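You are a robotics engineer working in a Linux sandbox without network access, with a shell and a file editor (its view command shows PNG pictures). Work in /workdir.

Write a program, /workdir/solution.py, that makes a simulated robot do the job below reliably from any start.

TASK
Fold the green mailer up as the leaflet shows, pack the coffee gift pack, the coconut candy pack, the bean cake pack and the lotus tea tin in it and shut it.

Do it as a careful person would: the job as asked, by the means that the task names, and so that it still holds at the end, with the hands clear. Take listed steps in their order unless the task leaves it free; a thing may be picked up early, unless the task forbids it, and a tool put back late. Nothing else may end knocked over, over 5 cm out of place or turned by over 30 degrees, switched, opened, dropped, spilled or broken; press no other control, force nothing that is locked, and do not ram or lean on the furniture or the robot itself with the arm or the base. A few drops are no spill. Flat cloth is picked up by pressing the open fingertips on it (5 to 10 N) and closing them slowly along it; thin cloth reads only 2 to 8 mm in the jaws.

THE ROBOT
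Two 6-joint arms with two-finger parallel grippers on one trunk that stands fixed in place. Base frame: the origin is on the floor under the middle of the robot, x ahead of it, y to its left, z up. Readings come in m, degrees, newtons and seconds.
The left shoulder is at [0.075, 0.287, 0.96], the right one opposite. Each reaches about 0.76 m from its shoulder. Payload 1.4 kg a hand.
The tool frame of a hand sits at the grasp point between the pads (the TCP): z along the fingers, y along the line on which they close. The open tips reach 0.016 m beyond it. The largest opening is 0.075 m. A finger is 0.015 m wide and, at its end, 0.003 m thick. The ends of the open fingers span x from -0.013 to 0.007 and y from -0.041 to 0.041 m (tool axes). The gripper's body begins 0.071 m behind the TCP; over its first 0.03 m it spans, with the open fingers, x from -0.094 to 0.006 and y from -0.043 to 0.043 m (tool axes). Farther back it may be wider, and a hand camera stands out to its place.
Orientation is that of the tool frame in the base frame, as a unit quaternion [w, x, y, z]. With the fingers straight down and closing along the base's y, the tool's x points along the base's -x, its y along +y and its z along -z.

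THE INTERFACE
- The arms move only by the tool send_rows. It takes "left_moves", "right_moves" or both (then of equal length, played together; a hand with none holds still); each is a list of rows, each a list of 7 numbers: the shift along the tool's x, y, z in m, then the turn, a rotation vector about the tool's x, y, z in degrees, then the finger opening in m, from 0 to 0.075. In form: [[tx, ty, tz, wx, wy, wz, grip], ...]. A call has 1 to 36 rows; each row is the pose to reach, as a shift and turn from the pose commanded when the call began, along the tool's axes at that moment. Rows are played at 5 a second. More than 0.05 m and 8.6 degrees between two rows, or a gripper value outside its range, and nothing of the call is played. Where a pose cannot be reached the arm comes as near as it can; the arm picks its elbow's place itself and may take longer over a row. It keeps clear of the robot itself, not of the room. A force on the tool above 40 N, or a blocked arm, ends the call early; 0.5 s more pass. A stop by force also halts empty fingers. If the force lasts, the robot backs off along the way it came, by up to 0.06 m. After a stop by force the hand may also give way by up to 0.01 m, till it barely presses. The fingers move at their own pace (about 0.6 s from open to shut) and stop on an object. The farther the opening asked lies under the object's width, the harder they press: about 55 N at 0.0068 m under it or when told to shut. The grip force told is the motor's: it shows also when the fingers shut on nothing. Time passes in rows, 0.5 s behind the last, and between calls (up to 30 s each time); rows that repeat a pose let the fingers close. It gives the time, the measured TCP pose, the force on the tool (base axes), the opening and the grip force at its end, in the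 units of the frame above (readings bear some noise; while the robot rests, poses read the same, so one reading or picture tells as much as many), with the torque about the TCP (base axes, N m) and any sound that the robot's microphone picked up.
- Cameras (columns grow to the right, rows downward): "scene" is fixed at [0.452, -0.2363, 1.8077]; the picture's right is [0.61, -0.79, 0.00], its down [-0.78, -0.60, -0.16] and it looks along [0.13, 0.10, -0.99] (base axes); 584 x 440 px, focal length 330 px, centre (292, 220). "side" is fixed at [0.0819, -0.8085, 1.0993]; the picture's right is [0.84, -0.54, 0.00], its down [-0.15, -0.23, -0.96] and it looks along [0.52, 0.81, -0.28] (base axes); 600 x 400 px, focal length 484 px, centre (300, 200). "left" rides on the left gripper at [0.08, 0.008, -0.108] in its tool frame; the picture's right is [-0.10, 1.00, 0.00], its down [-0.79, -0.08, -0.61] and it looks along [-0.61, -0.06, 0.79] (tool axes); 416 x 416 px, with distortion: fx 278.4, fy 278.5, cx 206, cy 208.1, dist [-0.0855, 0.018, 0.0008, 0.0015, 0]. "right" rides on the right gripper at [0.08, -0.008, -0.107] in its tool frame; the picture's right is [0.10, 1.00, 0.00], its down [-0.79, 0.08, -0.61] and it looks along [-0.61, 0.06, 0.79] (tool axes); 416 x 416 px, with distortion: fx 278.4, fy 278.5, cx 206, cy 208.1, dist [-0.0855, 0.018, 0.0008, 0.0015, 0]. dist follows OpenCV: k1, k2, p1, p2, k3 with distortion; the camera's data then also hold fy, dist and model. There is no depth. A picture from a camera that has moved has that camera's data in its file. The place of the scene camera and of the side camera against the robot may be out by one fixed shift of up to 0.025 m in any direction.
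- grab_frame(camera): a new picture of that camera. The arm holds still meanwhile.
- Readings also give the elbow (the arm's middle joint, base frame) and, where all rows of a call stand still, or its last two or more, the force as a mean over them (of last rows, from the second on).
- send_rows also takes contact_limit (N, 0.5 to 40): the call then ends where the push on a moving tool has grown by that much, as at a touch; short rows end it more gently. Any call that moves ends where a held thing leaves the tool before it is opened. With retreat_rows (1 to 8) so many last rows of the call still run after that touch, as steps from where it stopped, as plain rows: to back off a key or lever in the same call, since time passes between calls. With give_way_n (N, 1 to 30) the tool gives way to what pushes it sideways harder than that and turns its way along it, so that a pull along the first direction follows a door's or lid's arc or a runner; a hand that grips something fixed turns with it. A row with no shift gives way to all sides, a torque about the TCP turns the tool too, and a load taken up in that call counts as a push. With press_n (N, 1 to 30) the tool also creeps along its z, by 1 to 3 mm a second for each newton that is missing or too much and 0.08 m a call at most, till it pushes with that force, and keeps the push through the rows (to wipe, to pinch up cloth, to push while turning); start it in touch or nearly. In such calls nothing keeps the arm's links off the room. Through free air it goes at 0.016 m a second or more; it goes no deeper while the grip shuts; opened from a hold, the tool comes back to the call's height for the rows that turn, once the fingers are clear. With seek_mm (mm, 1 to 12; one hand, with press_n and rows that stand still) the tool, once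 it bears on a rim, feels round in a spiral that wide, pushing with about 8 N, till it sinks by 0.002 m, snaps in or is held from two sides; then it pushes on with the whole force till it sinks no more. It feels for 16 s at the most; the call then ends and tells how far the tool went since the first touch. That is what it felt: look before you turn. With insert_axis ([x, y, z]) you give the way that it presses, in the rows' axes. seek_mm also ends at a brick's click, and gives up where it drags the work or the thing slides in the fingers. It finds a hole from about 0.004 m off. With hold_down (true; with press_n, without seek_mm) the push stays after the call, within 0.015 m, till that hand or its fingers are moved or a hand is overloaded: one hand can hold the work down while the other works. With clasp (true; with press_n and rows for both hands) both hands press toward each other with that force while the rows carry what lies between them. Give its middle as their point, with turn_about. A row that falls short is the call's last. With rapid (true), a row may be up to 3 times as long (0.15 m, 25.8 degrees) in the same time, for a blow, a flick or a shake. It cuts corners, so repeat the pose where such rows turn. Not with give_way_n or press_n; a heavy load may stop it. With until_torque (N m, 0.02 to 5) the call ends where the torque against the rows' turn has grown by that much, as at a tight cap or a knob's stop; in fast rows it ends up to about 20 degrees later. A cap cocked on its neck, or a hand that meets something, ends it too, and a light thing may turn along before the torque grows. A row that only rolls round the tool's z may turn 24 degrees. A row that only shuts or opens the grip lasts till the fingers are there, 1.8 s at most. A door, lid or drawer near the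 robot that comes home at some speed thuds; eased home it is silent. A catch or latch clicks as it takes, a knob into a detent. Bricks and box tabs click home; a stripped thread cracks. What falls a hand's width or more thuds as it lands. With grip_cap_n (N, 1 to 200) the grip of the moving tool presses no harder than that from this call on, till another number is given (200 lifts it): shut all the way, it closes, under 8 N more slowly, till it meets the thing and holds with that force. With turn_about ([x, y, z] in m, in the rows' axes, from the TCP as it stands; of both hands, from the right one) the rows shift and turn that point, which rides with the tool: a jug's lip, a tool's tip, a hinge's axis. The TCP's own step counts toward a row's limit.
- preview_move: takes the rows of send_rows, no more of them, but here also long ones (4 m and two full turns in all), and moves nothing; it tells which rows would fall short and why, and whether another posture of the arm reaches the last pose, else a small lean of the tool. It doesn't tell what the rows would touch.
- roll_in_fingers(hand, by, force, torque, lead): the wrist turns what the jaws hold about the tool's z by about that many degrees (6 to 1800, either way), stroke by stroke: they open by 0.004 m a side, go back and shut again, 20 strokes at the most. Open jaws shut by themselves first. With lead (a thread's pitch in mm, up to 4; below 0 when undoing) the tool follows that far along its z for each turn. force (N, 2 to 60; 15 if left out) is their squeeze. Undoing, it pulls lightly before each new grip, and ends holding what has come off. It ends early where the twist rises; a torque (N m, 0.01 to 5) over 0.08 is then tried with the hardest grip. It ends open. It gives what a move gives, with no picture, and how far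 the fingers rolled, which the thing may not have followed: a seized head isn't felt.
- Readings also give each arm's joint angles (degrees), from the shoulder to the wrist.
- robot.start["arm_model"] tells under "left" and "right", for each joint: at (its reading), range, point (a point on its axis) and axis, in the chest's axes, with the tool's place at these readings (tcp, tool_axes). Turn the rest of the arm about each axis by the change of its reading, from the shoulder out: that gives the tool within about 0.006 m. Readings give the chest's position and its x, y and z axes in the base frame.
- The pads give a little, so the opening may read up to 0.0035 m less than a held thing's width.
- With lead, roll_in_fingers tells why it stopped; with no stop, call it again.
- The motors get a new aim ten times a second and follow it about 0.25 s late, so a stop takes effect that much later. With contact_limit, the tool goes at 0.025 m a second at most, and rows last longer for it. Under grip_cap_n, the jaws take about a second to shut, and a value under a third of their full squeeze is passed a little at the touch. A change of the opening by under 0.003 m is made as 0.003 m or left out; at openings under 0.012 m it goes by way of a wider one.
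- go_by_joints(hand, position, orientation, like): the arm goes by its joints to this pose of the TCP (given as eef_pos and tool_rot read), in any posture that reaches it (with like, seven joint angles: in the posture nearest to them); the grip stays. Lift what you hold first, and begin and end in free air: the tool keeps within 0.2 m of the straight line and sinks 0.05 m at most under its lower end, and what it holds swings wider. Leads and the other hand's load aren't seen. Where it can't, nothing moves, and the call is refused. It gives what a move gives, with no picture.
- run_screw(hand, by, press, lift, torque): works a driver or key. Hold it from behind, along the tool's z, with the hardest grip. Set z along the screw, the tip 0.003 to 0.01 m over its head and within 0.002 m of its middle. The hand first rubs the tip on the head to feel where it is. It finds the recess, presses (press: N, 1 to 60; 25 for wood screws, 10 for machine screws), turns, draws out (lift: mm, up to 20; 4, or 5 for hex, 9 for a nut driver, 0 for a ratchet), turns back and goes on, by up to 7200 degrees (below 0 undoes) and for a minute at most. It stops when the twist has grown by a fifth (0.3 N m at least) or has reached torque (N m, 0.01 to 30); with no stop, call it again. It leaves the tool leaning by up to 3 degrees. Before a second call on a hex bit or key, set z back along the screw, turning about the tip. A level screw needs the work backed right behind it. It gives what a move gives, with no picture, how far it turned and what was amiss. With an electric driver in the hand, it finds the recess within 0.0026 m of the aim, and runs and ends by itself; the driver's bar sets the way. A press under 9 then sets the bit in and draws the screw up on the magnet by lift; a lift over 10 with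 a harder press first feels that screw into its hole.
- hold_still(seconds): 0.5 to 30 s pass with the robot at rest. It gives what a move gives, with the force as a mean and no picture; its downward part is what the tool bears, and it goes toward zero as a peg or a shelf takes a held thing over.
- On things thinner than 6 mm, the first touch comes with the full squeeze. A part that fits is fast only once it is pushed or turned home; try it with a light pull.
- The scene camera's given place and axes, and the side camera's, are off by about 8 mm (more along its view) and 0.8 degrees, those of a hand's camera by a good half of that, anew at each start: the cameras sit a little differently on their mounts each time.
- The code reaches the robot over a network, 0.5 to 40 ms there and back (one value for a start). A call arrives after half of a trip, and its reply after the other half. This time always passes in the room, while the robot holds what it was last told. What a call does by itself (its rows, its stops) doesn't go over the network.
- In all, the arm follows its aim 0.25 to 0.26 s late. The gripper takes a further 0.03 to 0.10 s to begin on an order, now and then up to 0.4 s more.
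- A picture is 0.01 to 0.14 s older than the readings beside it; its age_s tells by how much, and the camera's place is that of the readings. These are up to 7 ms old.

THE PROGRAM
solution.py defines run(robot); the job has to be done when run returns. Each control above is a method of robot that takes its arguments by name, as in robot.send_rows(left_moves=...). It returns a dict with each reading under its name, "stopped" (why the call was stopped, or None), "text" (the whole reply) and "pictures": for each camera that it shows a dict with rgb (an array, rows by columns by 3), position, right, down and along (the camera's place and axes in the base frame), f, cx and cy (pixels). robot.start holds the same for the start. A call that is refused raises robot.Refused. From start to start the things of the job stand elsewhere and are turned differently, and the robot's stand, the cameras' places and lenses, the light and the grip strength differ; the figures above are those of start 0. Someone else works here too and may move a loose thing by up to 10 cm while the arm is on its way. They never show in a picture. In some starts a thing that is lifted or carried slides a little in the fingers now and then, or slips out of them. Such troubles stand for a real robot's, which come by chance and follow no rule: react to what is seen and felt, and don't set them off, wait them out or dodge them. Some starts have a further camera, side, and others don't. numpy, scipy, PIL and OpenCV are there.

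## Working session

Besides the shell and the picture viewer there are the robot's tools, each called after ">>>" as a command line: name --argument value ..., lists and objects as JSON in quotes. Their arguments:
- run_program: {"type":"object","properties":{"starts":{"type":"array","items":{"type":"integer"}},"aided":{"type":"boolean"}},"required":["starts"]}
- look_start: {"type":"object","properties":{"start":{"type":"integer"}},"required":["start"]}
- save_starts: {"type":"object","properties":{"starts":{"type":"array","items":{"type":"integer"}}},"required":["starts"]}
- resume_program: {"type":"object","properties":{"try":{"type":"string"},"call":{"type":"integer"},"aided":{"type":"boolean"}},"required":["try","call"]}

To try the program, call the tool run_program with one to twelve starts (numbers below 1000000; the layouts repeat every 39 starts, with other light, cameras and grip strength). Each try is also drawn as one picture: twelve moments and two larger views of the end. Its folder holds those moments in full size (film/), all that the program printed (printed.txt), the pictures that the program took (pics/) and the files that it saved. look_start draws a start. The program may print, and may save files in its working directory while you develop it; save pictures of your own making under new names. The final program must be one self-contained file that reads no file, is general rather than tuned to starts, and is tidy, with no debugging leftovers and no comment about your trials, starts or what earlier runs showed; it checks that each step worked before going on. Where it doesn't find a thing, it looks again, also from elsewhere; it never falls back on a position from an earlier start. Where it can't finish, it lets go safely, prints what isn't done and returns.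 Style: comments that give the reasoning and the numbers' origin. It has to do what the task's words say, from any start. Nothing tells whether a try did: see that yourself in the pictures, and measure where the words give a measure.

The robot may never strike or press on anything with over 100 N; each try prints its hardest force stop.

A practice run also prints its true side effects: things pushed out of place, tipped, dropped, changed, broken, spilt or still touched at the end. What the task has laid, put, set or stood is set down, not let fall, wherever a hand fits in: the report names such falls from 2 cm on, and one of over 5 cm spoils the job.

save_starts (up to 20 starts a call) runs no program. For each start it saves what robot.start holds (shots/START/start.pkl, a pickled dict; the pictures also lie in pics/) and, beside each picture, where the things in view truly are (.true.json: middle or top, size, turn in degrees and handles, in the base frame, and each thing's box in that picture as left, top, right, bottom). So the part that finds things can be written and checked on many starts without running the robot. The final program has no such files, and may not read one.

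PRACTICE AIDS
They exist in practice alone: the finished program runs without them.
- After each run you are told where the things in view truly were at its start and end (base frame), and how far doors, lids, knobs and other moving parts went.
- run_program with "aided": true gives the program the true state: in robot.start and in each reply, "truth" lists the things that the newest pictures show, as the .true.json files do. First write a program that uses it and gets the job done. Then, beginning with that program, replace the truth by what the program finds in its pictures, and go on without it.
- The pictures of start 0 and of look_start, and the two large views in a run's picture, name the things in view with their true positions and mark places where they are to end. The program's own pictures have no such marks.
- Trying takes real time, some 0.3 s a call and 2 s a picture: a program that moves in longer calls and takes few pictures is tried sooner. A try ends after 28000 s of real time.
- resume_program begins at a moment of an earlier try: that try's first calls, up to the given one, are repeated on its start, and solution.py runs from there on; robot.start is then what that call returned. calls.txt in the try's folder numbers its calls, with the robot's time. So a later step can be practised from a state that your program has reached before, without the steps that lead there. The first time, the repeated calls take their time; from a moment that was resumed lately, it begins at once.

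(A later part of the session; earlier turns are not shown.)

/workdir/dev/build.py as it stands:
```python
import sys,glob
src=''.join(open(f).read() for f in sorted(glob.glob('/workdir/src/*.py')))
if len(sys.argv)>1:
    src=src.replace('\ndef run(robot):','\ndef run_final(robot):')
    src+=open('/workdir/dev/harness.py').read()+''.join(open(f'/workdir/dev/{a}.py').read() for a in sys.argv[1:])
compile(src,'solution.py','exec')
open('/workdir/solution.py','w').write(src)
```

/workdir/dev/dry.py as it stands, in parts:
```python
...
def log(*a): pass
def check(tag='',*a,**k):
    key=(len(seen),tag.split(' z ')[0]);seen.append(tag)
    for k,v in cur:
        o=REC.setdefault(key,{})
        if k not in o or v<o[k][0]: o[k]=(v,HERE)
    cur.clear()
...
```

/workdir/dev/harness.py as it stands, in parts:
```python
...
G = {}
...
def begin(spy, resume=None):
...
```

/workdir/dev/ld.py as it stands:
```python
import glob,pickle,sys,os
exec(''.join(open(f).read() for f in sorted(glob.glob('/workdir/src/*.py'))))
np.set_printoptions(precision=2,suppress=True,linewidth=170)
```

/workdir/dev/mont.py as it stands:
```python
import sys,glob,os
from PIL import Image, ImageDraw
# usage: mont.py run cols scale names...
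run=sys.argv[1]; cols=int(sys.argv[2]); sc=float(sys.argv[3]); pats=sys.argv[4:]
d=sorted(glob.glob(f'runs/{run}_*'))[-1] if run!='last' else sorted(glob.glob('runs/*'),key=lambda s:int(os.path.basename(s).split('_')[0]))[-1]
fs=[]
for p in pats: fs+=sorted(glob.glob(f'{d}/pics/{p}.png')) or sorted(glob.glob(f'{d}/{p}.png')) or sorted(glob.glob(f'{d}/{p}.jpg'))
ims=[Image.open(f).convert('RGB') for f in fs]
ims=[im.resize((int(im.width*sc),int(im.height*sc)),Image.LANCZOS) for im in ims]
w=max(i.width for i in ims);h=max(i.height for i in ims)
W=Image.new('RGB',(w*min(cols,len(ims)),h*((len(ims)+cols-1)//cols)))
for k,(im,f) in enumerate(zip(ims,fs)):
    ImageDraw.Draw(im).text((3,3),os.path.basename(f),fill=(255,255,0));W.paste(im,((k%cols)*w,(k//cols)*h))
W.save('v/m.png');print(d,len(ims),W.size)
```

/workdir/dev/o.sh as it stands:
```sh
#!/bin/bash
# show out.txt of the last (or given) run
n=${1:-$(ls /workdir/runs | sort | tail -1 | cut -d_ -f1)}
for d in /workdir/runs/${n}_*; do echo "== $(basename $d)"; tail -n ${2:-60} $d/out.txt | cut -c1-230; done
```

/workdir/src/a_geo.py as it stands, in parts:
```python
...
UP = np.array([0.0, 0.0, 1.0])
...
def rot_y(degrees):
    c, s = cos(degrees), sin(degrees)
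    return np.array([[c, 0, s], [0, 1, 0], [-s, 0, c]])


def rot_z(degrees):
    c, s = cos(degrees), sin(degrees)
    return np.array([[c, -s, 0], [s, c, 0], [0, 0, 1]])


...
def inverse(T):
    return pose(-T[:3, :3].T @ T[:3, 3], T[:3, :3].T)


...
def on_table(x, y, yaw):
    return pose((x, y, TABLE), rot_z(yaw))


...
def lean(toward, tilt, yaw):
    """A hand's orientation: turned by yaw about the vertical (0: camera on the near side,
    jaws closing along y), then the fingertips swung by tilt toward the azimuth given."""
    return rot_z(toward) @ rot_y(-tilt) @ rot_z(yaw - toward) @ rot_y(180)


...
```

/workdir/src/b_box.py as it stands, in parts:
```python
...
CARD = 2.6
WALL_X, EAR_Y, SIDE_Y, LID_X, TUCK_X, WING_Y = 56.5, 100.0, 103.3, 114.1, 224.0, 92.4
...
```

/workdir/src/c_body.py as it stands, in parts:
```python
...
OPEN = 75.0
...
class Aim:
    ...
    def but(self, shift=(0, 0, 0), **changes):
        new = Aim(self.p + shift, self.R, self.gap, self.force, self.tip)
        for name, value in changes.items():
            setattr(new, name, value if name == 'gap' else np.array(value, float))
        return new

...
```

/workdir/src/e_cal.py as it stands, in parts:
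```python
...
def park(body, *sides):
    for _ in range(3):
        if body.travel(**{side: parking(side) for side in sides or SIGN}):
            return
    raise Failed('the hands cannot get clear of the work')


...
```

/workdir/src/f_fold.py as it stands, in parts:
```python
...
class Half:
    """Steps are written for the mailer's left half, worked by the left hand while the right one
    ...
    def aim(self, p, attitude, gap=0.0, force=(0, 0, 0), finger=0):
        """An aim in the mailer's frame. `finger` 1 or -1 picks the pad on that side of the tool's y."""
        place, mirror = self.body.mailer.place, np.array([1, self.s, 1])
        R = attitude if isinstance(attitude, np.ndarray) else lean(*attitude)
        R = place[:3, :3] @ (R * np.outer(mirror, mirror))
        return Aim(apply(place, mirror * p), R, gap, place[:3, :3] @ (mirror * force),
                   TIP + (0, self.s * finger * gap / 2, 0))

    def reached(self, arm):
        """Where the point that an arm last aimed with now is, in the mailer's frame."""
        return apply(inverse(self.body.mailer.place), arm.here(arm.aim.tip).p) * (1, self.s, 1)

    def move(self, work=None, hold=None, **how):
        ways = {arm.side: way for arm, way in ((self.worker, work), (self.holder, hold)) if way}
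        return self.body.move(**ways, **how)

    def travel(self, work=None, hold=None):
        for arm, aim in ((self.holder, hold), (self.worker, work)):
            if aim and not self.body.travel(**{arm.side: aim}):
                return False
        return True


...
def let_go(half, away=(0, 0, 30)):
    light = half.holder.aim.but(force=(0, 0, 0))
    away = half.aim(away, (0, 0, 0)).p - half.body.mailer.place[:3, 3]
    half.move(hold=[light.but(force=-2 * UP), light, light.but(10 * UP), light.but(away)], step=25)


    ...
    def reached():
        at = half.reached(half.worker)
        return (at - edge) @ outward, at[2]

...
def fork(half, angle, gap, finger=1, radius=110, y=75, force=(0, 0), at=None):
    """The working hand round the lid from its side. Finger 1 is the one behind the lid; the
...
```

```bash
cd /workdir; cat src/b_box.py; sed -n 1,75p src/a_geo.py; cat dev/x6.py; cat dev/d3.py; cat dev/dry.py
```

```text
# ---------------------------------------------------------------- the mailer
# Mailer frame: origin on the table under the middle of the floor, x toward the lid, y to the
# left. The outline and creases were measured on rectified pictures of the flat blank. A crease's
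# angle is 0 when flat and 90 in the finished box.

CARD = 2.6
WALL_X, EAR_Y, SIDE_Y, LID_X, TUCK_X, WING_Y = 56.5, 100.0, 103.3, 114.1, 224.0, 92.4
TOP_Y, INNER_Y, RIM_Y = 161.3, 168.1, 222.6


def both_halves(half):
    return half + [(x, -y) for x, y in half[::-1] if y]


def make_panels():
    """name: (parent, point on the crease, its axis, outline on the flat blank), parents first."""
    panels = {
        'floor': (None, None, None, both_halves([(-WALL_X, SIDE_Y), (WALL_X, SIDE_Y)])),
        'front': ('floor', (-WALL_X, 0), (0, 1), both_halves([(-LID_X, EAR_Y), (-WALL_X, EAR_Y)])),
        'back': ('floor', (WALL_X, 0), (0, -1), both_halves([(WALL_X, EAR_Y), (LID_X, EAR_Y)])),
        'lid': ('back', (LID_X, 0), (0, -1), both_halves([(LID_X, WING_Y), (TUCK_X, WING_Y)])),
        'tuck': ('lid', (TUCK_X, 0), (0, -1), both_halves(
            [(TUCK_X, 86.7), (255, 86.7), (265.3, 84), (272.6, 76.7), (275.3, 66.5)]))}
    ear = [(59.5, EAR_Y), (59.5, 148), (62, 150.8), (96.5, 150.8), (109.7, 126), (112, EAR_Y)]
    wing = [(116.5, WING_Y), (117.6, 101.3), (126.6, 114.4), (139.8, 126.3), (160, 140), (200, 140),
            (216.5, WING_Y)]
    for side, s in SIGN.items():
        for name, parent, crease, outline in (
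                ('front ear', 'front', EAR_Y, [(-x, y) for x, y in ear]),
                ('back ear', 'back', EAR_Y, ear),
                ('wing', 'lid', WING_Y, wing),
                ('outer', 'floor', SIDE_Y, [(-57.3, SIDE_Y), (-57.3, TOP_Y), (57.3, TOP_Y), (57.3, SIDE_Y)]),
                ('top', side + ' outer', TOP_Y, [(-53.3, TOP_Y), (-53.3, INNER_Y), (53.3, INNER_Y), (53.3, TOP_Y)]),
                ('inner', side + ' top', INNER_Y, [(-53, INNER_Y), (-49.8, RIM_Y), (49.8, RIM_Y), (53, INNER_Y)])):
            panels[f'{side} {name}'] = (parent, (0, s * crease), (s, 0), [(x, s * y) for x, y in outline])
    return panels


PANELS = make_panels()
PANEL_LOW = np.array([np.min(p[3], 0) for p in PANELS.values()])
PANEL_HIGH = np.array([np.max(p[3], 0) for p in PANELS.values()])


class Mailer:
    """Where the mailer lies and how far each crease is folded, as far as is known."""

    def __init__(self, place, folds=None):
        self.place = place
        self.folds = dict.fromkeys(list(PANELS)[1:], 0.0)
        self.folds.update(folds or {})

    def frames(self):
        """For each panel, the pose that takes a point of the flat blank to where it now is."""
        frames = {'floor': self.place}
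        for name, fold in self.folds.items():
            parent, point, axis, _ = PANELS[name]
            R = turn(np.array([*axis, 0.0]) * math.radians(fold))
            pivot = np.array([*point, CARD / 2])
            frames[name] = frames[parent] @ pose(pivot - R @ pivot, R)
        return frames


def panel_gaps(frames, points):
    """Distances from points to the rectangles round the panels (frames stacked in PANELS' order)."""
    local = np.einsum('kpi,kij->kpj', points[None] - frames[:, None, :3, 3], frames[:, :3, :3])
    flat = local[..., :2] - np.clip(local[..., :2], PANEL_LOW[:, None], PANEL_HIGH[:, None])
    return np.sqrt((flat ** 2).sum(-1) + (local[..., 2] - CARD / 2) ** 2) - CARD / 2

import math

import cv2
import numpy as np
from scipy.ndimage import map_coordinates
from scipy.optimize import least_squares

# Lengths are in mm and forces in N throughout; only the robot's calls use metres.
TABLE = 720.0
UP = np.array([0.0, 0.0, 1.0])


class Failed(Exception):
    """A step could not be done; the text says what is missing."""


# ---------------------------------------------------------------- geometry

def turn(vector):
    """Rotation matrix of a rotation vector in radians."""
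    return cv2.Rodrigues(np.asarray(vector, float))[0]


def turn_vector(R):
    angle = math.acos(min(1.0, max(-1.0, (np.trace(R) - 1) / 2)))
    if angle > 3.0:
        return cv2.Rodrigues(np.ascontiguousarray(R))[0].ravel()
    axis = np.array([R[2, 1] - R[1, 2], R[0, 2] - R[2, 0], R[1, 0] - R[0, 1]])
    return axis * (0.5 if angle < 1e-4 else angle / (2 * math.sin(angle)))


def sin(degrees):
    return math.sin(math.radians(degrees))


def cos(degrees):
    return math.cos(math.radians(degrees))


def rot_x(degrees):
    c, s = cos(degrees), sin(degrees)
    return np.array([[1, 0, 0], [0, c, -s], [0, s, c]])


def rot_y(degrees):
    c, s = cos(degrees), sin(degrees)
    return np.array([[c, 0, s], [0, 1, 0], [-s, 0, c]])


def rot_z(degrees):
    c, s = cos(degrees), sin(degrees)
    return np.array([[c, -s, 0], [s, c, 0], [0, 0, 1]])


def pose(p=(0, 0, 0), R=np.eye(3)):
    T = np.eye(4)
    T[:3, :3], T[:3, 3] = R, p
    return T


def nudge(six):
    """Pose of a small shift (first three) and turn (last three, radians)."""
    return pose(six[:3], turn(six[3:]))


def inverse(T):
    return pose(-T[:3, :3].T @ T[:3, 3], T[:3, :3].T)


def apply(T, points):
    return np.asarray(points, float) @ T[:3, :3].T + T[:3, 3]


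def on_table(x, y, yaw):
    return pose((x, y, TABLE), rot_z(yaw))
def facing(f, side=35):
    return rot_y(-f) @ lean(-90, side, -90)
def closed_behind(half, angle, y, force=0.0, off=0.0, slant=0.0, side=35, f=None):
    if f is None: f = np.interp(angle, (30, 90, 135), (15, 5, 0))
    along, inward = rot_y(angle) @ (-1, 0, 0), rot_y(angle) @ UP
    down = rot_y(-min(f, 90 - angle)) @ -UP
    p = np.array([-WALL_X, y, CARD / 2]) + 57.6 * along + 11 * down - (4 + off) * inward
    return half.aim(p, facing(f, side), 0, rot_y(slant) @ inward * force)
def experiment(spy):
    b=begin(spy,'/workdir/runs/039_start17/state_slid.pkl')
    H=half=Half(b,'right')
    G.update(cams='scene',cp=('floating','first'),guard=70)
    press(half,(80,0),(50,45,0),force=9)
    check('held')
    lift_flap(half,(-LID_X,0),(-1,0),LID_X+WALL_X,facing(9),33,push=4,finger=-1)
    check('floating','scene side')
    def pad(x,z,n=0,up=0,f=15): return half.aim((x,0,z),facing(f),60,(n,0,up),-1)
    half.move([pad(-130,30),pad(-122,6)],step=10)
    half.move([pad(-109,6),pad(-109,6,3)],step=3,rest=1)
    check('seated','scene side')
    for x in (55,25):
        half.move(hold=[half.aim((x,0,CARD+1),(50,45,0),0,(-3,0,-7))],step=6,rest=1)
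        check('slid %d'%x)
    half.move(hold=[half.aim((25,0,CARD+1),(50,45,0),0,(0,0,-10))])
    def arc(a):
        E=np.array([-WALL_X,0,0])+rot_y(a)@(-57.6,0,0)
        f=np.interp(a,(30,90),(15,0)); p=E+12*(rot_y(-f)@-UP)
        return pad(p[0],p[2],2.5,2*cos(a)**2,f)
    for k in (35,60,90):
        half.move([arc(a) for a in range(k-15,k+1,5)],step=5); check('arc %d'%k)
    half.move([arc(60).but(force=(0,0,0)),pad(-125,35),pad(-125,60)],step=12)
    check('first','scene side')
    half.move([closed_behind(half,45,0,off=22)],rest=2)
    half.move([closed_behind(half,a,0,2) for a in range(45,121,5)],step=6); check('120')
    for a,F in ((130,2.5),(135,3),(140,5),(145,8),(150,11),(155,14),(160,18),(165,22)):
        half.move([closed_behind(half,a,0,F,slant=min(15,180-a))],step=3,rest=2); check('press %d %d'%(a,F))
    check('pressed','scene side')
    half.move([closed_behind(half,160,0,8,slant=15),closed_behind(half,150,0,2)]+[closed_behind(half,a,0,0,4) for a in range(140,69,-10)],step=10)
    half.move([half.worker.aim.but((-10,0,30))])
    check('done','scene side')
exec(open('/workdir/dev/des.py').read())
def pinchaim(half,a,rise,r=115,y=72,gap=0):
    R=rot_y(-a)@rot_z(-rise)@lean(-90,90,0)
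    return half.aim(np.array([WALL_X,y,CARD/2])+rot_y(-a)@(r,0,0),R,gap)
for y in (-144,-70,0):
  for psi in (0,12,24):
    b=mkbody(y,390,{},psi);H=Half(b,'left');o=[]
    for a,rise in ((30,12),(45,12),(60,15),(90,20),(115,24),(135,30),(140,33)):
        g,_=gaps(b,'left',pinchaim(H,a,rise),{'back':a},touch=('lid','wing'))
        o.append('%d:r%.0f d%.0f t%.0f'%(a,g['room'],g['deck'],g['table']))
    g,_=gaps(b,'left',pinchaim(H,90,20,y=165,gap=60),{'back':90});o.append('out r%.0f'%g['room'])
    g,_=gaps(b,'left',pinchaim(H,135,30,y=160,r=160,gap=60),{'back':135});o.append('out135 r%.0f d%.0f'%(g['room'],g['deck']))
    for a,at in((0,(178,160,9)),(0,(172,75,5)),(20,None),(50,None)):
        g,_=gaps(b,'left',fork(H,a,75,at=at));o.append('f%d r%.0f'%(a,g['room']))
    print(y,psi,' | '.join(o))
# reach/deck/table/arm-arm check of step functions over box places: dry.py "code using b,H(side),W(worker half)" [folds]
exec(open('/workdir/dev/des.py').read())
REC={};cur=[]
def log(*a): pass
def check(tag='',*a,**k):
    key=(len(seen),tag.split(' z ')[0]);seen.append(tag)
    for k,v in cur:
        o=REC.setdefault(key,{})
        if k not in o or v<o[k][0]: o[k]=(v,HERE)
    cur.clear()
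def observe(*a,**k): pass
def _follow(self,plans,rest,options):
    n=max(len(p[0]) for p in plans.values())
    for side,(motors,aims) in plans.items():
        arm=self.arms[side];free=len(aims)>1 and aims[0] is aims[-1]
        arm.aim=aims[-1];q=arm.solve(aims[-1])[0];arm.q_read=arm.q_motor=q;arm.gap=arm.gap_command=aims[-1].gap;arm.exact=True;arm.read=forward(side,q)
        arm.joints=lambda q=q:q
    for side,(motors,aims) in plans.items():
        for aim in (aims[-1:] if aims[0] is aims[-1] else aims[::2]+aims[-1:]):
            g,B=gaps(self,side,aim,touch=('',));w='W' if side==SIDE else 'H';C=self.arms[side].balls(self.arms[side].solve(aim)[1],aim.gap);O=self.other(side);cur.append(('cmdarm',ball_gap(C,O.balls(O.solve(O.aim)[1],O.gap))+10));cur.append((w+'cmddeck',(np.hypot(np.maximum(C[:,0]-DECK_X,0),np.maximum(C[:,2]-DECK_Z,0))-C[:,3]).min()+5))
            cur.extend([(w+'room',g['room']),(w+'deck',g['deck']),(w+'table',g['table']),('arm',ball_gap(B,self.other(side).balls()))])
    return True
Body.follow=_follow
_solve=Arm.solve
def _s(self,aim):
    q,m,r=_solve(self,aim)
    return q,m,r
Failed0=Failed
def _move(self,step=20.,swing=7.,rest=0,options=None,**ways):
    plans={}
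    for side,way in ways.items():
        aims=[]
        for goal in way:
            st=aims[-1] if aims else self.arms[side].aim
            n=math.ceil(max(np.linalg.norm(goal.p-apply(st.tool(),goal.tip))/20,1e-6));aims+=[st.toward(goal,(i+1)/n) for i in range(n)]
        plans[side]=aims,aims+[aims[-1].but()]
    return self.follow(plans,0,{})
Body.move=_move
def _travel(self,rest=0,**goals):
    for side,aim in goals.items():
        try: self.route(side,self.arms[side].solve(aim)[0],aim.gap)
        except Failed: cur.append(('ROUTE',-99))
    return self.follow({s:([a],[a]) for s,a in goals.items()},0,{})
Body.travel=_travel
if __name__=='__main__':
  X0=int(os.environ.get('X',400));folds=eval(sys.argv[2]) if len(sys.argv)>2 else {}
  for y in eval(sys.argv[3]) if len(sys.argv)>3 else (-135,-25,20):
    for x,yaw in((X0-8,3),(X0+8,-3)):
        HERE=(x,y);seen=[];b=mkbody(y,x,dict(folds),yaw);SIDE='left';H=Half(b,'left');park(b);cur.clear()
        exec(sys.argv[1]);check('end')
  for k,o in REC.items():
    bad=[(n,v) for n,v in o.items() if v[0]<{'room':8,'deck':12,'able':3,'arm':30,'darm':30}.get(n[-4:],0)]
    if bad: print(k,*['%s %.0f@%d,%d'%(n,v[0],*v[1]) for n,v in bad])
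```

```bash
cd /workdir; ls runs/044_start17 runs/044_start17/pics | head -60
```

```text
runs/044_start17:
calls.txt
film
film.png
out.txt
pics
printed.txt
solution.py
state_done.pkl

runs/044_start17/pics:
094_scene.json
094_scene.png
095_scene.json
095_scene.png
097_scene.json
097_scene.png
099_scene.json
099_scene.png
101_scene.json
101_scene.png
102_scene.json
102_scene.png
106_scene.json
106_scene.png
109_scene.json
109_scene.png
111_scene.json
111_scene.png
113_scene.json
113_scene.png
115_scene.json
115_scene.png
117_scene.json
117_scene.png
119_scene.json
119_scene.png
121_scene.json
121_scene.png
123_scene.json
123_scene.png
124_scene.json
124_scene.png
125_side.json
125_side.png
127_scene.json
127_scene.png
128_side.json
128_side.png
```

View /workdir/runs/044_start17/pics/128_side.png

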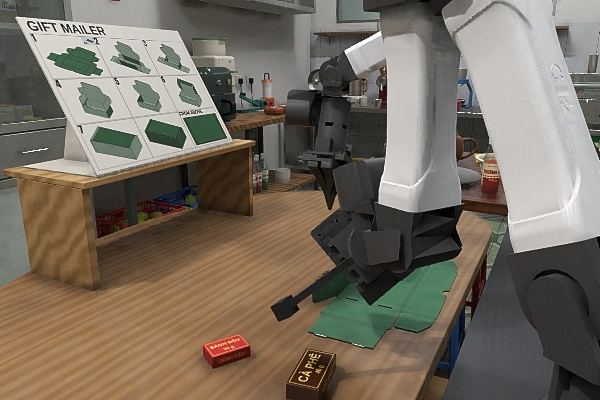

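```bash
cd /workdir; cat runs/044_start17/out.txt; sed -n 75,167p src/a_geo.py; cat dev/des.py
```

```text
 73  106s start | l[-27  68  85] | lw=-4 lid=6 back=129 box(384 -151 2 y6 t1) | est(388 -138 y1.6)
 75  107s down 8 | l[-31  68  78] | lw=-6 back=134 box(383 -151 0 y6 t0) | est(388 -138 y1.6)
 77  108s down 12 | l[-31  68  78] | lw=-6 back=134 box(384 -151 0 y6 t0) | est(388 -138 y1.6)
 79  110s down 16 | l[-31  68  78] | lw=-6 back=134 box(384 -151 0 y6 t0) | est(388 -138 y1.6)
 83  118s second | l[-23  84  75] r[ 20 -20  39] | lw=-7 back=139 lid=-5 lbe=-4 rbe=-4 box(384 -151 0 y6 t0) | est(384 -151 y6.0)
 86  120s opened | l[-12  86  80] r[  0 -24  35] | lw=-1 back=138 lbe=-5 rbe=-5 box(361 -155 0 y2 t0) | est(384 -151 y6.0)
 88  122s out | l[  0 179 106] r[  0 -24  35] | back=138 lw=-1 rbe=-5 lbe=-5 box(361 -155 0 y2 t0) | est(384 -151 y6.0)
 90  124s press 142 9 | l[  0 179 106] r[ -1 -24  34] | back=140 lw=-1 rbe=-9 lbe=-9 box(361 -155 0 y2 t0) | est(384 -151 y6.0)
 92  125s press 147 12 | l[  0 179 106] r[ -2 -24  32] | back=143 rbe=-14 lw=-1 lbe=-14 box(361 -155 0 y2 t0) | est(384 -151 y6.0)
 94  126s press 153 15 | l[  0 179 106] r[ -5 -24  29] | back=146 rbe=-20 lw=-1 lbe=-20 box(361 -155 0 y2 t0) | est(384 -151 y6.0)
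 96  128s press 160 19 | l[  0 179 105] r[ -6 -24  27] | back=149 rbe=-29 lw=-1 lbe=-29 box(361 -155 0 y2 t0) | est(384 -151 y6.0)
 98  130s press 166 23 | l[  0 179 105] r[ -6 -24  22] | back=151 rbe=-37 lw=-1 lbe=-37 box(361 -155 0 y2 t0) | est(384 -151 y6.0)
100  131s press 170 27 | l[  0 179 105] r[ -5 -24  18] | back=155 rbe=-50 lw=-1 lbe=-50 box(361 -155 0 y2 t0) | est(384 -151 y6.0)
102  131s pressed | l[  0 179 105] r[ -5 -24  18] | back=156 rbe=-51 lw=-1 lbe=-51 box(361 -155 0 y2 t0) | est(384 -151 y6.0)
105  136s done | l[  0 179 105] r[102 -47 111] | lw=-1 lbe=-26 back=91 rbe=-26 box(359 -154 0 y1 t0) | est(384 -151 y6.0)
checkpoint done call 105
end: calls 105 pics 18 clock 135.5 real 57
    return pose((x, y, TABLE), rot_z(yaw))


def yaw_of(T):
    return math.degrees(math.atan2(T[1, 0], T[0, 0]))


def unit(v):
    v = np.asarray(v, float)
    return v / (np.linalg.norm(v, axis=-1, keepdims=True) + 1e-12)


def from_quaternion(q):
    w, x, y, z = unit(q)
    return np.array([[1 - 2 * (y * y + z * z), 2 * (x * y - w * z), 2 * (x * z + w * y)],
                     [2 * (x * y + w * z), 1 - 2 * (x * x + z * z), 2 * (y * z - w * x)],
                     [2 * (x * z - w * y), 2 * (y * z + w * x), 1 - 2 * (x * x + y * y)]])


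def to_quaternion(R):
    vector = turn_vector(R)
    half = np.linalg.norm(vector) / 2
    return [math.cos(half), *map(float, math.sin(half) * unit(vector))]


def lean(toward, tilt, yaw):
    """A hand's orientation: turned by yaw about the vertical (0: camera on the near side,
    jaws closing along y), then the fingertips swung by tilt toward the azimuth given."""
    return rot_z(toward) @ rot_y(-tilt) @ rot_z(yaw - toward) @ rot_y(180)


# ---------------------------------------------------------------- the arms
# Both arms are the same chain (figures from robot.start["arm_model"]): a vertical axis, three
# parallel ones, a wrist that swings sideways, and a roll. Angles here are in radians and have
# the same sense for both arms.

SIGN = {'left': 1, 'right': -1}
SHOULDER_Z, SHOULDER_OUT, UPPER_ARM, FOREARM, WRIST = 960.0, 20.0, 264.0, 252.3, 74.0
ELBOW_BEND = math.radians(13.75)
WRIST_TO_TCP = np.array([44.0, 0.0, 166.0])
LIMITS = np.radians([[-145, 145], [-88, 118], [2, 175], [-88, 88], [-88, 88], [-118, 118]])


def chain(side, q):
    """The tool's pose, and each joint's axis and a point on it."""
    out = np.array([math.cos(q[0]), math.sin(q[0]), 0.0])
    across = np.array([-out[1], out[0], 0.0])
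    points = [np.array([60.0, 300.0 * SIGN[side], SHOULDER_Z])]
    pitch = q[1] + q[2] + q[3]
    for length, slope in ((SHOULDER_OUT, math.pi / 2), (UPPER_ARM, q[1]),
                          (FOREARM, q[1] + q[2] - ELBOW_BEND), (WRIST, pitch)):
        points.append(points[-1] + length * (math.sin(slope) * out + math.cos(slope) * UP))
    wrist = rot_z(math.degrees(q[0])) @ rot_y(math.degrees(pitch))
    R = wrist @ rot_x(math.degrees(q[4])) @ rot_z(math.degrees(q[5]))
    axes = np.array([UP, across, across, across, wrist[:, 0], R[:, 2]])
    return pose(points[-1] + R @ WRIST_TO_TCP, R), axes, np.array(points + points[-1:])


def forward(side, q):
    return chain(side, q)[0]


def solve(side, T):
    """Joint angles for a pose, and the room left to the nearest limit in degrees (< 0: none)."""
    R = T[:3, :3]
    x, y, z = T[:3, 3] - R @ WRIST_TO_TCP - (60.0, 300.0 * SIGN[side], SHOULDER_Z)
    azimuth = math.atan2(y, x)
    local = rot_z(-math.degrees(azimuth)) @ R
    pitch = math.atan2(local[0, 2], local[2, 2]) % (2 * math.pi)
    swing = -math.asin(min(1.0, max(-1.0, local[1, 2])))
    roll = math.atan2(local[1, 0], local[1, 1])
    out = math.hypot(x, y) - SHOULDER_OUT - WRIST * math.sin(pitch)
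    high = z - WRIST * math.cos(pitch)
    c = (out * out + high * high - UPPER_ARM ** 2 - FOREARM ** 2) / (2 * UPPER_ARM * FOREARM)
    bend = math.acos(min(1.0, max(-1.0, c)))
    shoulder = math.atan2(out, high) - math.atan2(FOREARM * math.sin(bend),
                                                  UPPER_ARM + FOREARM * math.cos(bend))
    elbow = bend + ELBOW_BEND
    q = np.array([azimuth, shoulder, elbow, pitch - shoulder - elbow, swing, roll])
    room = min((q - LIMITS[:, 0]).min(), (LIMITS[:, 1] - q).min(), 2 * (0.96 - c))
    return q, math.degrees(room)


def torques(side, q, point, force):
    """The joints' torques in N m from the arm's weight, and those that push with this force."""
    T, axes, joints = chain(side, q)
    weight = np.zeros(6)
    for mass, centre, carriers in ((1.2, (joints[1] + joints[2]) / 2, 2), (1.0, (joints[2] + joints[3]) / 2, 3),
                                   (0.45, joints[4], 4), (1.1, apply(T, (-41, 0, -111)), 5)):
        arms = centre - joints[:carriers]
        weight[:carriers] -= 9.81 * mass * (axes[:carriers, 0] * arms[:, 1] - axes[:carriers, 1] * arms[:, 0])
    return weight / 1000, (axes * np.cross(apply(T, point) - joints, force)).sum(1) / 1000

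exec(open('/workdir/dev/ld.py').read())
import itertools
np.set_printoptions(precision=0,suppress=True,linewidth=170)
ST=pickle.load(open('/workdir/shots/6/start.pkl','rb'))
class R0: start=ST
def mkbody(y=0,x=400,folds=None,yaw=0):
    b=Body(R0);b.mailer=Mailer(on_table(x,y,yaw),folds);return b
def _finger():
    P=[]
    Z=[16,8,-12,-52,-57];X0=[-6,-13,-32,-75,-75];YI=[0,0,1,3.5,3.5];YO=[2.5,3.5,6,24,24]
    for z in np.arange(16,-57.1,-3):
        f=lambda v:np.interp(-z,-np.array(Z),v)
        for x in np.linspace(f(X0),6.5,2+int((6-f(X0))/6)):
            P+=[(x,f(YI),z),(x,f(YO),z)]
    return np.array(P)
FING=_finger()
BODY=np.array([(x,y,z) for x in np.linspace(-94,6,11) for y in np.linspace(-43,43,9) for z in(-57,-72,-87,-101) if x in(-94,6) or abs(y)==43 or z in(-57,-101)])
def cloud(b,side,aim):
    """points (n,4) with radius, and the distance of each from the fingertip"""
    arm=b.arms[side];q,_,room=arm.solve(aim);T=aim.tool();f=FING+(0,aim.gap/2,0)
    L=np.vstack([f,f*(1,-1,1),BODY]);B=arm.balls(q,aim.gap)
    return np.vstack([np.c_[apply(T,L),np.zeros(len(L))],B[22:]]),np.r_[np.linalg.norm(L-aim.tip,axis=1),np.full(len(B)-22,150)],room,B
def polyd(P,poly):
    a=np.array(poly,float);e=np.roll(a,-1,0)-a;r=P[:,None]-a
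    t=np.clip((r*e).sum(-1)/(e*e).sum(-1),0,1);d=np.linalg.norm(r-t[...,None]*e,axis=-1).min(1)
    c=e[:,0]*r[...,1]-e[:,1]*r[...,0];return np.where((c>=0).all(1)|(c<=0).all(1),0,d)
def gaps(b,side,aim,folds=None,touch=(),near=22):
    """clearances by name; panels in touch (and the table) ignore the finger's last bit"""
    P,far,room,B=cloud(b,side,aim);m=Mailer(b.mailer.place,{**b.mailer.folds,**(folds or {})});out={'room':room}
    for n,F in m.frames().items():
        k=far>(near if any(t in n for t in touch) else -1)
        L=apply(inverse(F),P[k,:3]);d=np.hypot(polyd(L[:,:2],PANELS[n][3]),L[:,2]-1.3)-1.3-P[k,3];out[n]=d.min()
    k=far>near;out['table']=(P[k,2]-P[k,3]).min()-TABLE
    out['deck']=(np.hypot(np.maximum(P[:,0]-DECK_X,0),np.maximum(P[:,2]-DECK_Z,0))-P[:,3]).min()
    return out,B
def worst(g,n=4): return ' '.join('%s %.0f'%(k.replace('left ','L').replace('right ','R').replace(' ',''),v) for k,v in sorted(g.items(),key=lambda kv:kv[1])[:n])
def draw(items,name='v/m.png',sc=1.3):
    """items: list of (body, folds, {side:aim}); three views each"""
    rows=[]
    for b,folds,aims in items:
        m=Mailer(b.mailer.place,{**b.mailer.folds,**(folds or {})});I=inverse(b.mailer.place);row=[]
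        for f in(lambda p:np.c_[280-p[:,1],300-p[:,0]],lambda p:np.c_[280-p[:,1],400-p[:,2]],lambda p:np.c_[260+p[:,0],400-p[:,2]]):
            im=np.full((int(460*sc*.8),int(560*sc*.8),3),255,np.uint8);g=lambda p:(f(apply(I,p))*sc*.8).round().astype(np.int32)
            for (s,a),col in zip(aims.items(),((0,0,220),(220,0,0))):
                P=cloud(b,s,a)[0]
                for u,r in zip(g(P[:,:3]),P[:,3]): cv2.circle(im,tuple(map(int,u)),int(r*sc*.8),col,1)
            for n,F in m.frames().items(): cv2.polylines(im,[g(apply(F,OUTLINES[n]))],True,(0,140,0),1)
            row.append(im)
        rows.append(np.hstack(row))
    cv2.imwrite(name,np.vstack(rows))
def att(d,yaw):
    """attitude from forward and inward lean components (degrees) for the left hand"""
    v=np.array([math.tan(math.radians(d[0])),-math.tan(math.radians(d[1]))]);return (math.degrees(math.atan2(v[1],v[0])),math.degrees(math.atan(np.linalg.norm(v))),yaw)
```

```bash
cd /workdir
cat > dev/x9.py <<'E'
def facing(f, side=35):
    return rot_y(-f) @ lean(-90, side, -90)
def pinch(half, angle, gap=0, down=0, rise=28, radius=112, y=72, bend=0):
    p = np.array([WALL_X, y, CARD / 2]) + rot_y(-angle) @ (57.6, 0, 0) + rot_y(-angle - bend) @ (radius - 57.6, 0, 0)
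    return half.aim(p, rot_y(-angle - bend) @ rot_z(-rise) @ lean(-90, 90, 0), gap, (0, 0, -down))
def back_wall(half):
    b=half.body
    half.move([pinch(half,90,20)]);half.move([pinch(half,90)],rest=2);half.move([pinch(half,90,down=6)])
    let_go(half,(-20,-40,50));park(b,half.holder.side);check('pinched')
    half.move([pinch(half,a,down=6) for a in range(95,136,5)],step=15,rest=1);check('over')
    O=Half(b,half.holder.side)
    def on(a,F=0,off=0,slant=14):
        p=np.array([WALL_X,20,CARD/2])+rot_y(-a)@(49,0,-4.5-off)
        return O.aim(p,facing(0,22),0,rot_y(-a-min(slant,180-a))@UP*F)
    O.travel(on(133,0,30));O.move([on(133,0,4),on(134,2),on(137,7)],step=5,rest=1);check('second')
    for a,F,w in ((147,12,143),(160,19,149),(170,27,155)):
        O.move([on(a,F)],[pinch(half,w,down=3,bend=135-w)],step=3,rest=2);check('press %d %d'%(a,F))
    O.move([on(160,10),on(140,3),on(133,0,8)],[pinch(half,145,down=3,bend=-10),pinch(half,133,down=3)],step=10)
    O.move([on(133,0,8).but((50,-30*half.s,70))]);park(b,O.side);check('off')
    half.move([pinch(half,a,down=3) for a in range(130,89,-5)],step=15);check('back')
    b.mailer.folds['back']=90
def tip(half):
    half.move([pinch(half,a,down=3) for a in range(85,69,-5)],step=15);check('70')
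    half.move([pinch(half,70,25)],rest=2)
    for k in (50,35,25):
        half.move([fork(half,a,25,-1) for a in (k+10,k+5,k)],step=10,rest=1);check('tip %d'%k)
def experiment(spy):
    b=begin(spy,'/workdir/runs/040_start17/state_raised.pkl')
    half=Half(b,'left')
    G.update(cams='scene',cp=('back','tipped'))
    back_wall(half);tip(half)
    check('tipped','scene side')
E
X=385 python3 dev/dry.py "exec(open('dev/x9.py').read());H.travel(fork(H,90,20));press(H,(-10,-30),(30,38,60));check('s');back_wall(H);tip(H)" "{'back':90}" "(-140,-70,0)"
```

```text
(2, 'over') Wcmddeck -6@377,0 Wroom 4@377,0 Wdeck -7@377,0
(4, 'press 147 12') Wcmddeck -11@377,0 Wroom 0@377,0 Wdeck -14@377,0
(5, 'press 160 19') Wcmddeck -16@377,0 Wroom -3@377,0 Wdeck -20@377,0
(6, 'press 170 27') Wcmddeck -20@377,0 Wroom -5@377,0 Wdeck -24@377,0
(7, 'off') Wcmddeck -13@377,0 Wroom -1@377,0 Wdeck -16@377,0
(10, 'tip 50') Wroom 8@393,0
```

```bash
cd /workdir; python3 dev/build.py x9
```

```text
(no output)
```

>>> resume_program --try "040_start17" --call 60 --aided true

```text
start 17: the program ran to its end; ended at 138 s after 34 calls; force stops 0; side effects: gift box left dust is still touched; picture: runs/045_start17/film.png
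truly, at the start (base frame, m): green mailer middle [0.363, -0.196, 0.721], turned -57.0 degrees; coffee gift pack middle [0.345, 0.175, 0.731], turned -81.0 degrees; green mailer inside top [0.366, -0.194, 0.723], turned -57.0 degrees; coconut candy pack middle [0.327, -0.423, 0.729], turned -106.0 degrees; bean cake pack middle [0.475, 0.179, 0.729], turned -120.0 degrees; lotus tea tin middle [0.443, -0.467, 0.73], turned 9.0 degrees; green mailer left inner wall middle [0.255, -0.032, 0.721], turned to 0.0 degrees (shut 90.0, open 0.0); green mailer left wall top middle [0.272, -0.058, 0.721], turned to 0.0 degrees (shut 90.0, open 0.0); green mailer left outer wall middle [0.29, -0.086, 0.721], turned to -0.0 degrees (shut 90.0, open 0.0); green mailer left back ear middle [0.365, -0.046, 0.721], turned to 0.0 degrees (shut 90.0, open 0.0); green mailer right front ear middle [0.361, -0.347, 0.721], turned to -0.0 degrees (shut 90.0, open 0.0); green mailer front wall middle [0.292, -0.243, 0.721], turned to 0.0 degrees (shut 90.0, open 0.0); green mailer left front ear middle [0.224, -0.138, 0.721], turned to -0.0 degrees (shut 90.0, open 0.0); green mailer right outer wall middle [0.436, -0.307, 0.721], turned to -0.0 degrees (shut 90.0, open 0.0); green mailer left lid wing middle [0.443, -0.008, 0.721], turned to 0.0 degrees (shut 90.0, open 0.0); green mailer right wall top middle [0.453, -0.334, 0.721], turned to 0.0 degrees (shut 90.0, open 0.0)
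truly, at the end (base frame, m): green mailer middle [0.414, -0.15, 0.772], turned -90.0 degrees; coffee gift pack middle [0.345, 0.175, 0.731], turned -81.0 degrees; green mailer inside top [0.417, -0.15, 0.769], turned -90.0 degrees; coconut candy pack middle [0.327, -0.423, 0.729], turned -106.0 degrees; bean cake pack middle [0.475, 0.179, 0.729], turned -120.0 degrees; lotus tea tin middle [0.443, -0.467, 0.73], turned 9.0 degrees; green mailer left lid wing middle [0.555, -0.037, 0.753], turned to 8.8 degrees (shut 90.0, open 0.0); green mailer left back ear middle [0.472, -0.025, 0.729], turned to -4.9 degrees (shut 90.0, open 0.0); green mailer lid middle [0.554, -0.15, 0.749], turned to 0.2 degrees (shut 90.0, open 0.0); green mailer left outer wall middle [0.414, -0.017, 0.772], turned to 0.6 degrees (shut 90.0, open 0.0); green mailer back wall middle [0.472, -0.15, 0.731], turned to 69.9 degrees (shut 90.0, open 0.0); green mailer tuck flap middle [0.632, -0.15, 0.767], turned to 0.1 degrees (shut 90.0, open 0.0); green mailer left wall top middle [0.414, 0.015, 0.773], turned to -0.0 degrees (shut 90.0, open 0.0); green mailer left inner wall middle [0.415, 0.047, 0.773], turned to -0.0 degrees (shut 90.0, open 0.0); green mailer left front ear middle [0.369, -0.025, 0.844], turned to 0.9 degrees (shut 90.0, open 0.0); green mailer right lid wing middle [0.555, -0.263, 0.749], turned to 0.1 degrees (shut 90.0, open 0.0)
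truly, parts that move: green mailer left inner wall turns from 90 (shut) to 0 (open) degrees: 0 at the start, 0 to 0 on the way, -0 at the end; green mailer left wall top turns from 90 (shut) to 0 (open) degrees: 0 at the start, 0 to 0 on the way, -0 at the end; green mailer left outer wall turns from 90 (shut) to 0 (open) degrees: -0 at the start, -0 to 1.1 on the way, 0.6 at the end; green mailer left back ear turns from 90 (shut) to 0 (open) degrees: 0 at the start, -23.4 to 0.1 on the way, -4.9 at the end; green mailer right front ear turns from 90 (shut) to 0 (open) degrees: -0 at the start, -0 to -0 on the way, 0 at the end; green mailer front wall turns from 90 (shut) to 0 (open) degrees: 0 at the start, 0 to 0.3 on the way, 0.3 at the end; green mailer left front ear turns from 90 (shut) to 0 (open) degrees: -0 at the start, -0 to 1 on the way, 0.9 at the end; green mailer right outer wall turns from 90 (shut) to 0 (open) degrees: -0 at the start, -0 to -0 on the way, 0 at the end
```

```bash
cd /workdir; dev/o.sh
```

```text
== 045_start17
 66  103s pinched | l[ 66  82 107] | lw=4 lid=7 back=83 box(393 -139 0 y0 t0) | est(388 -138 y1.6)
 68  106s over | l[-20  76  77] | lbe=-1 back=135 box(388 -146 0 y1 t0) | est(388 -138 y1.6)
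 71  113s second | l[-23  76  74] r[ 21 -20  38] | back=139 lid=-4 lbe=-5 rbe=-5 box(388 -146 0 y1 t0) | est(388 -138 y1.6)
 73  115s press 147 12 | l[-25  77  70] r[ 19 -21  35] | back=143 lid=-7 lbe=-13 rbe=-13 box(388 -146 0 y1 t0) | est(388 -138 y1.6)
 75  116s press 160 19 | l[-27  77  68] r[ 24 -20  27] | back=146 lid=-10 lbe=-21 rbe=-21 box(388 -146 0 y1 t0) | est(388 -138 y1.6)
 77  118s press 170 27 | l[-28  76  67] r[ 41 -21  15] | lw=1 back=146 lid=-9 lbe=-23 rbe=-23 box(388 -146 0 y1 t0) | est(388 -138 y1.6)
 81  127s off | l[-26  71  80] | lw=1 lbe=-8 back=133 box(374 -154 0 y-2 t0) | est(388 -138 y1.6)
 83  129s back | l[ 49  73 107] | lw=2 lbe=-8 lid=1 lo=1 back=88 lfe=1 box(378 -152 2 y-1 t1) | est(388 -138 y1.6)
checkpoint back call 83
 85  131s 70 | l[88 73 99] | lw=2 lbe=-8 lid=1 back=72 lo=1 lfe=1 box(381 -152 6 y1 t5) | est(388 -138 y1.6)
 88  135s tip 50 | l[125  75  87] | lw=6 lbe=-6 back=70 lfe=1 box(390 -150 23 y0 t23) | est(388 -138 y1.6)
 90  136s tip 35 | l[146  75  67] | lw=6 lbe=-4 back=70 lfe=1 box(398 -150 36 y0 t37) | est(388 -138 y1.6)
 92  138s tip 25 | l[155  75  49] | lw=9 lbe=-5 back=70 lfe=1 box(414 -150 51 y0 t57) | est(388 -138 y1.6)
 94  138s tipped | l[155  75  49] | lw=9 lbe=-5 back=70 lfe=1 box(414 -150 51 y0 t57) | est(388 -138 y1.6)
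checkpoint tipped call 94
end: calls 94 pics 14 clock 137.7 real 74
```

```bash
cd /workdir; ls runs/045_start17/pics | tail -4; python3 dev/mont.py last 2 1.0 $(ls runs/045_start17/pics | grep png | tail -2 | sed 's/.png//')
```

```text
116_scene.json
116_scene.png
117_side.json
117_side.png
runs/045_start17 2 (1200, 440)
```

View /workdir/v/m.png

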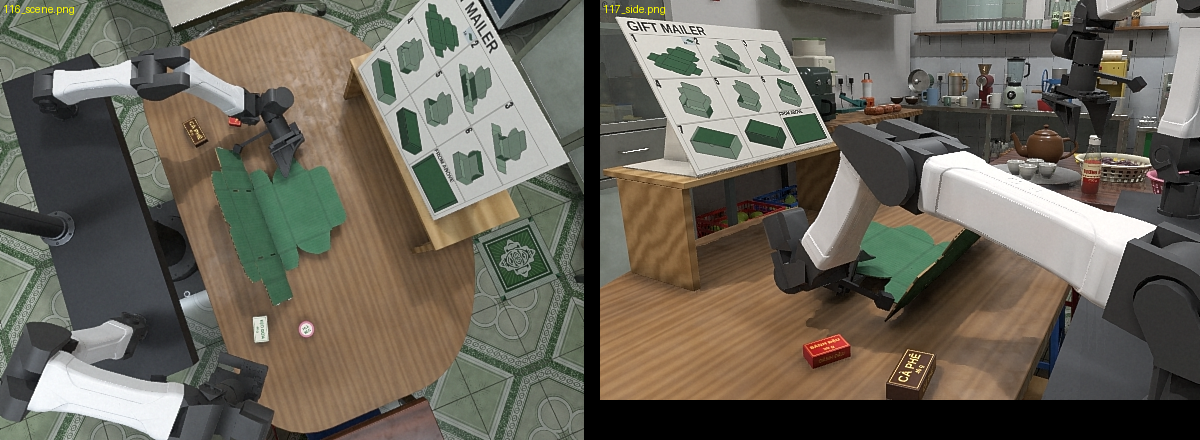

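```bash
cd /workdir; cat > dev/x10.py <<'E'
def facing(f, side=35):
    return rot_y(-f) @ lean(-90, side, -90)
def pinch(half, angle, gap=0, down=0, rise=28, radius=112, y=72, bend=0):
    p = np.array([WALL_X, y, CARD / 2]) + rot_y(-angle) @ (57.6, 0, 0) + rot_y(-angle - bend) @ (radius - 57.6, 0, 0)
    return half.aim(p, rot_y(-angle - bend) @ rot_z(-rise) @ lean(-90, 90, 0), gap, (0, 0, -down))
def front_wall(half):
    b=half.body;O=Half(b,half.holder.side)
    def grip(tilt,angle,gap=0,radius=30,down=0):
        p=np.array([WALL_X,15,CARD/2])+rot_y(tilt)@(-2*WALL_X,0,0)+rot_y(angle)@(-radius,0,0)
        return O.aim(p,facing(90-angle,20),gap,(0,0,-down))
    O.travel(grip(55,66,OPEN,85));O.move([grip(55,64,OPEN)],rest=1);check('round','scene side')
    O.move([grip(55,64)],rest=3);check('gripped')
    O.move([grip(t,a) for t,a in ((45,66),(35,68),(25,72),(15,76),(8,80))],[fork(half,a,25,0) for a in (35,45,55,65,72)],step=12)
    O.move([grip(3,82),grip(0,85),grip(0,90,down=5)],[pinch(half,76,25,rise=20)],step=4,rest=1);check('landed','scene side')
    at=O.reached(O.worker);log('at',at)
    half.move([pinch(half,76,rise=20)],rest=2);half.move([pinch(half,76,down=10,rise=20)]);check('anchored')
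    r=at[2]-CARD/2
    O.move([grip(0,a,radius=r,down=4) for a in range(95,121,5)],step=6,rest=1);check('120')
    def on(a,F,radius=49,f=0,gap=40,slant=6,off=0):
        p=np.array([-WALL_X,15,CARD/2])+rot_y(a)@(-radius,0,-CARD/2-off)
        return O.aim(p,facing(f,20),gap,rot_y(a+slant)@UP*F,-1)
    O.move([on(122,3,r,-30,8),on(126,4,r+5,-20,25),on(130,4,43,-10),on(134,5)],step=3,rest=1);check('opened','scene side')
    for a,F,w in ((140,8,0),(145,13,0),(150,19,0),(155,25,0),(158,28,0)):
        O.move([on(a,F)],step=3,rest=2);check('press %d %d'%(a,F))
    check('pressed','scene side')
    O.move([on(150,10),on(140,3),on(125,1),on(110,0,gap=60),on(90,0,gap=60,off=10)],step=10)
    O.move([O.worker.aim.but((0,0,45))]);check('front')
    half.move([pinch(half,80,rise=20),pinch(half,85,50,rise=20)],rest=1);half.move([pinch(half,85,50,rise=20,y=165)])
    park(b);check('walls','scene side')
def experiment(spy):
    b=begin(spy,'/workdir/runs/045_start17/state_tipped.pkl')
    half=Half(b,'left')
    G.update(cams='scene',cp=('landed','walls'))
    b.mailer.place=inverse(G['gauge'])@on_table(388,-150,0)
    front_wall(half)
E
X=385 python3 dev/dry.py "exec(open('dev/x10.py').read());H.travel(fork(H,25,25));check('s');front_wall(H)" "{'back':25}" "(-140,-70,0)"; python3 dev/build.py x10
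```

```text
(3, 'landed') Wroom 8@393,0
```

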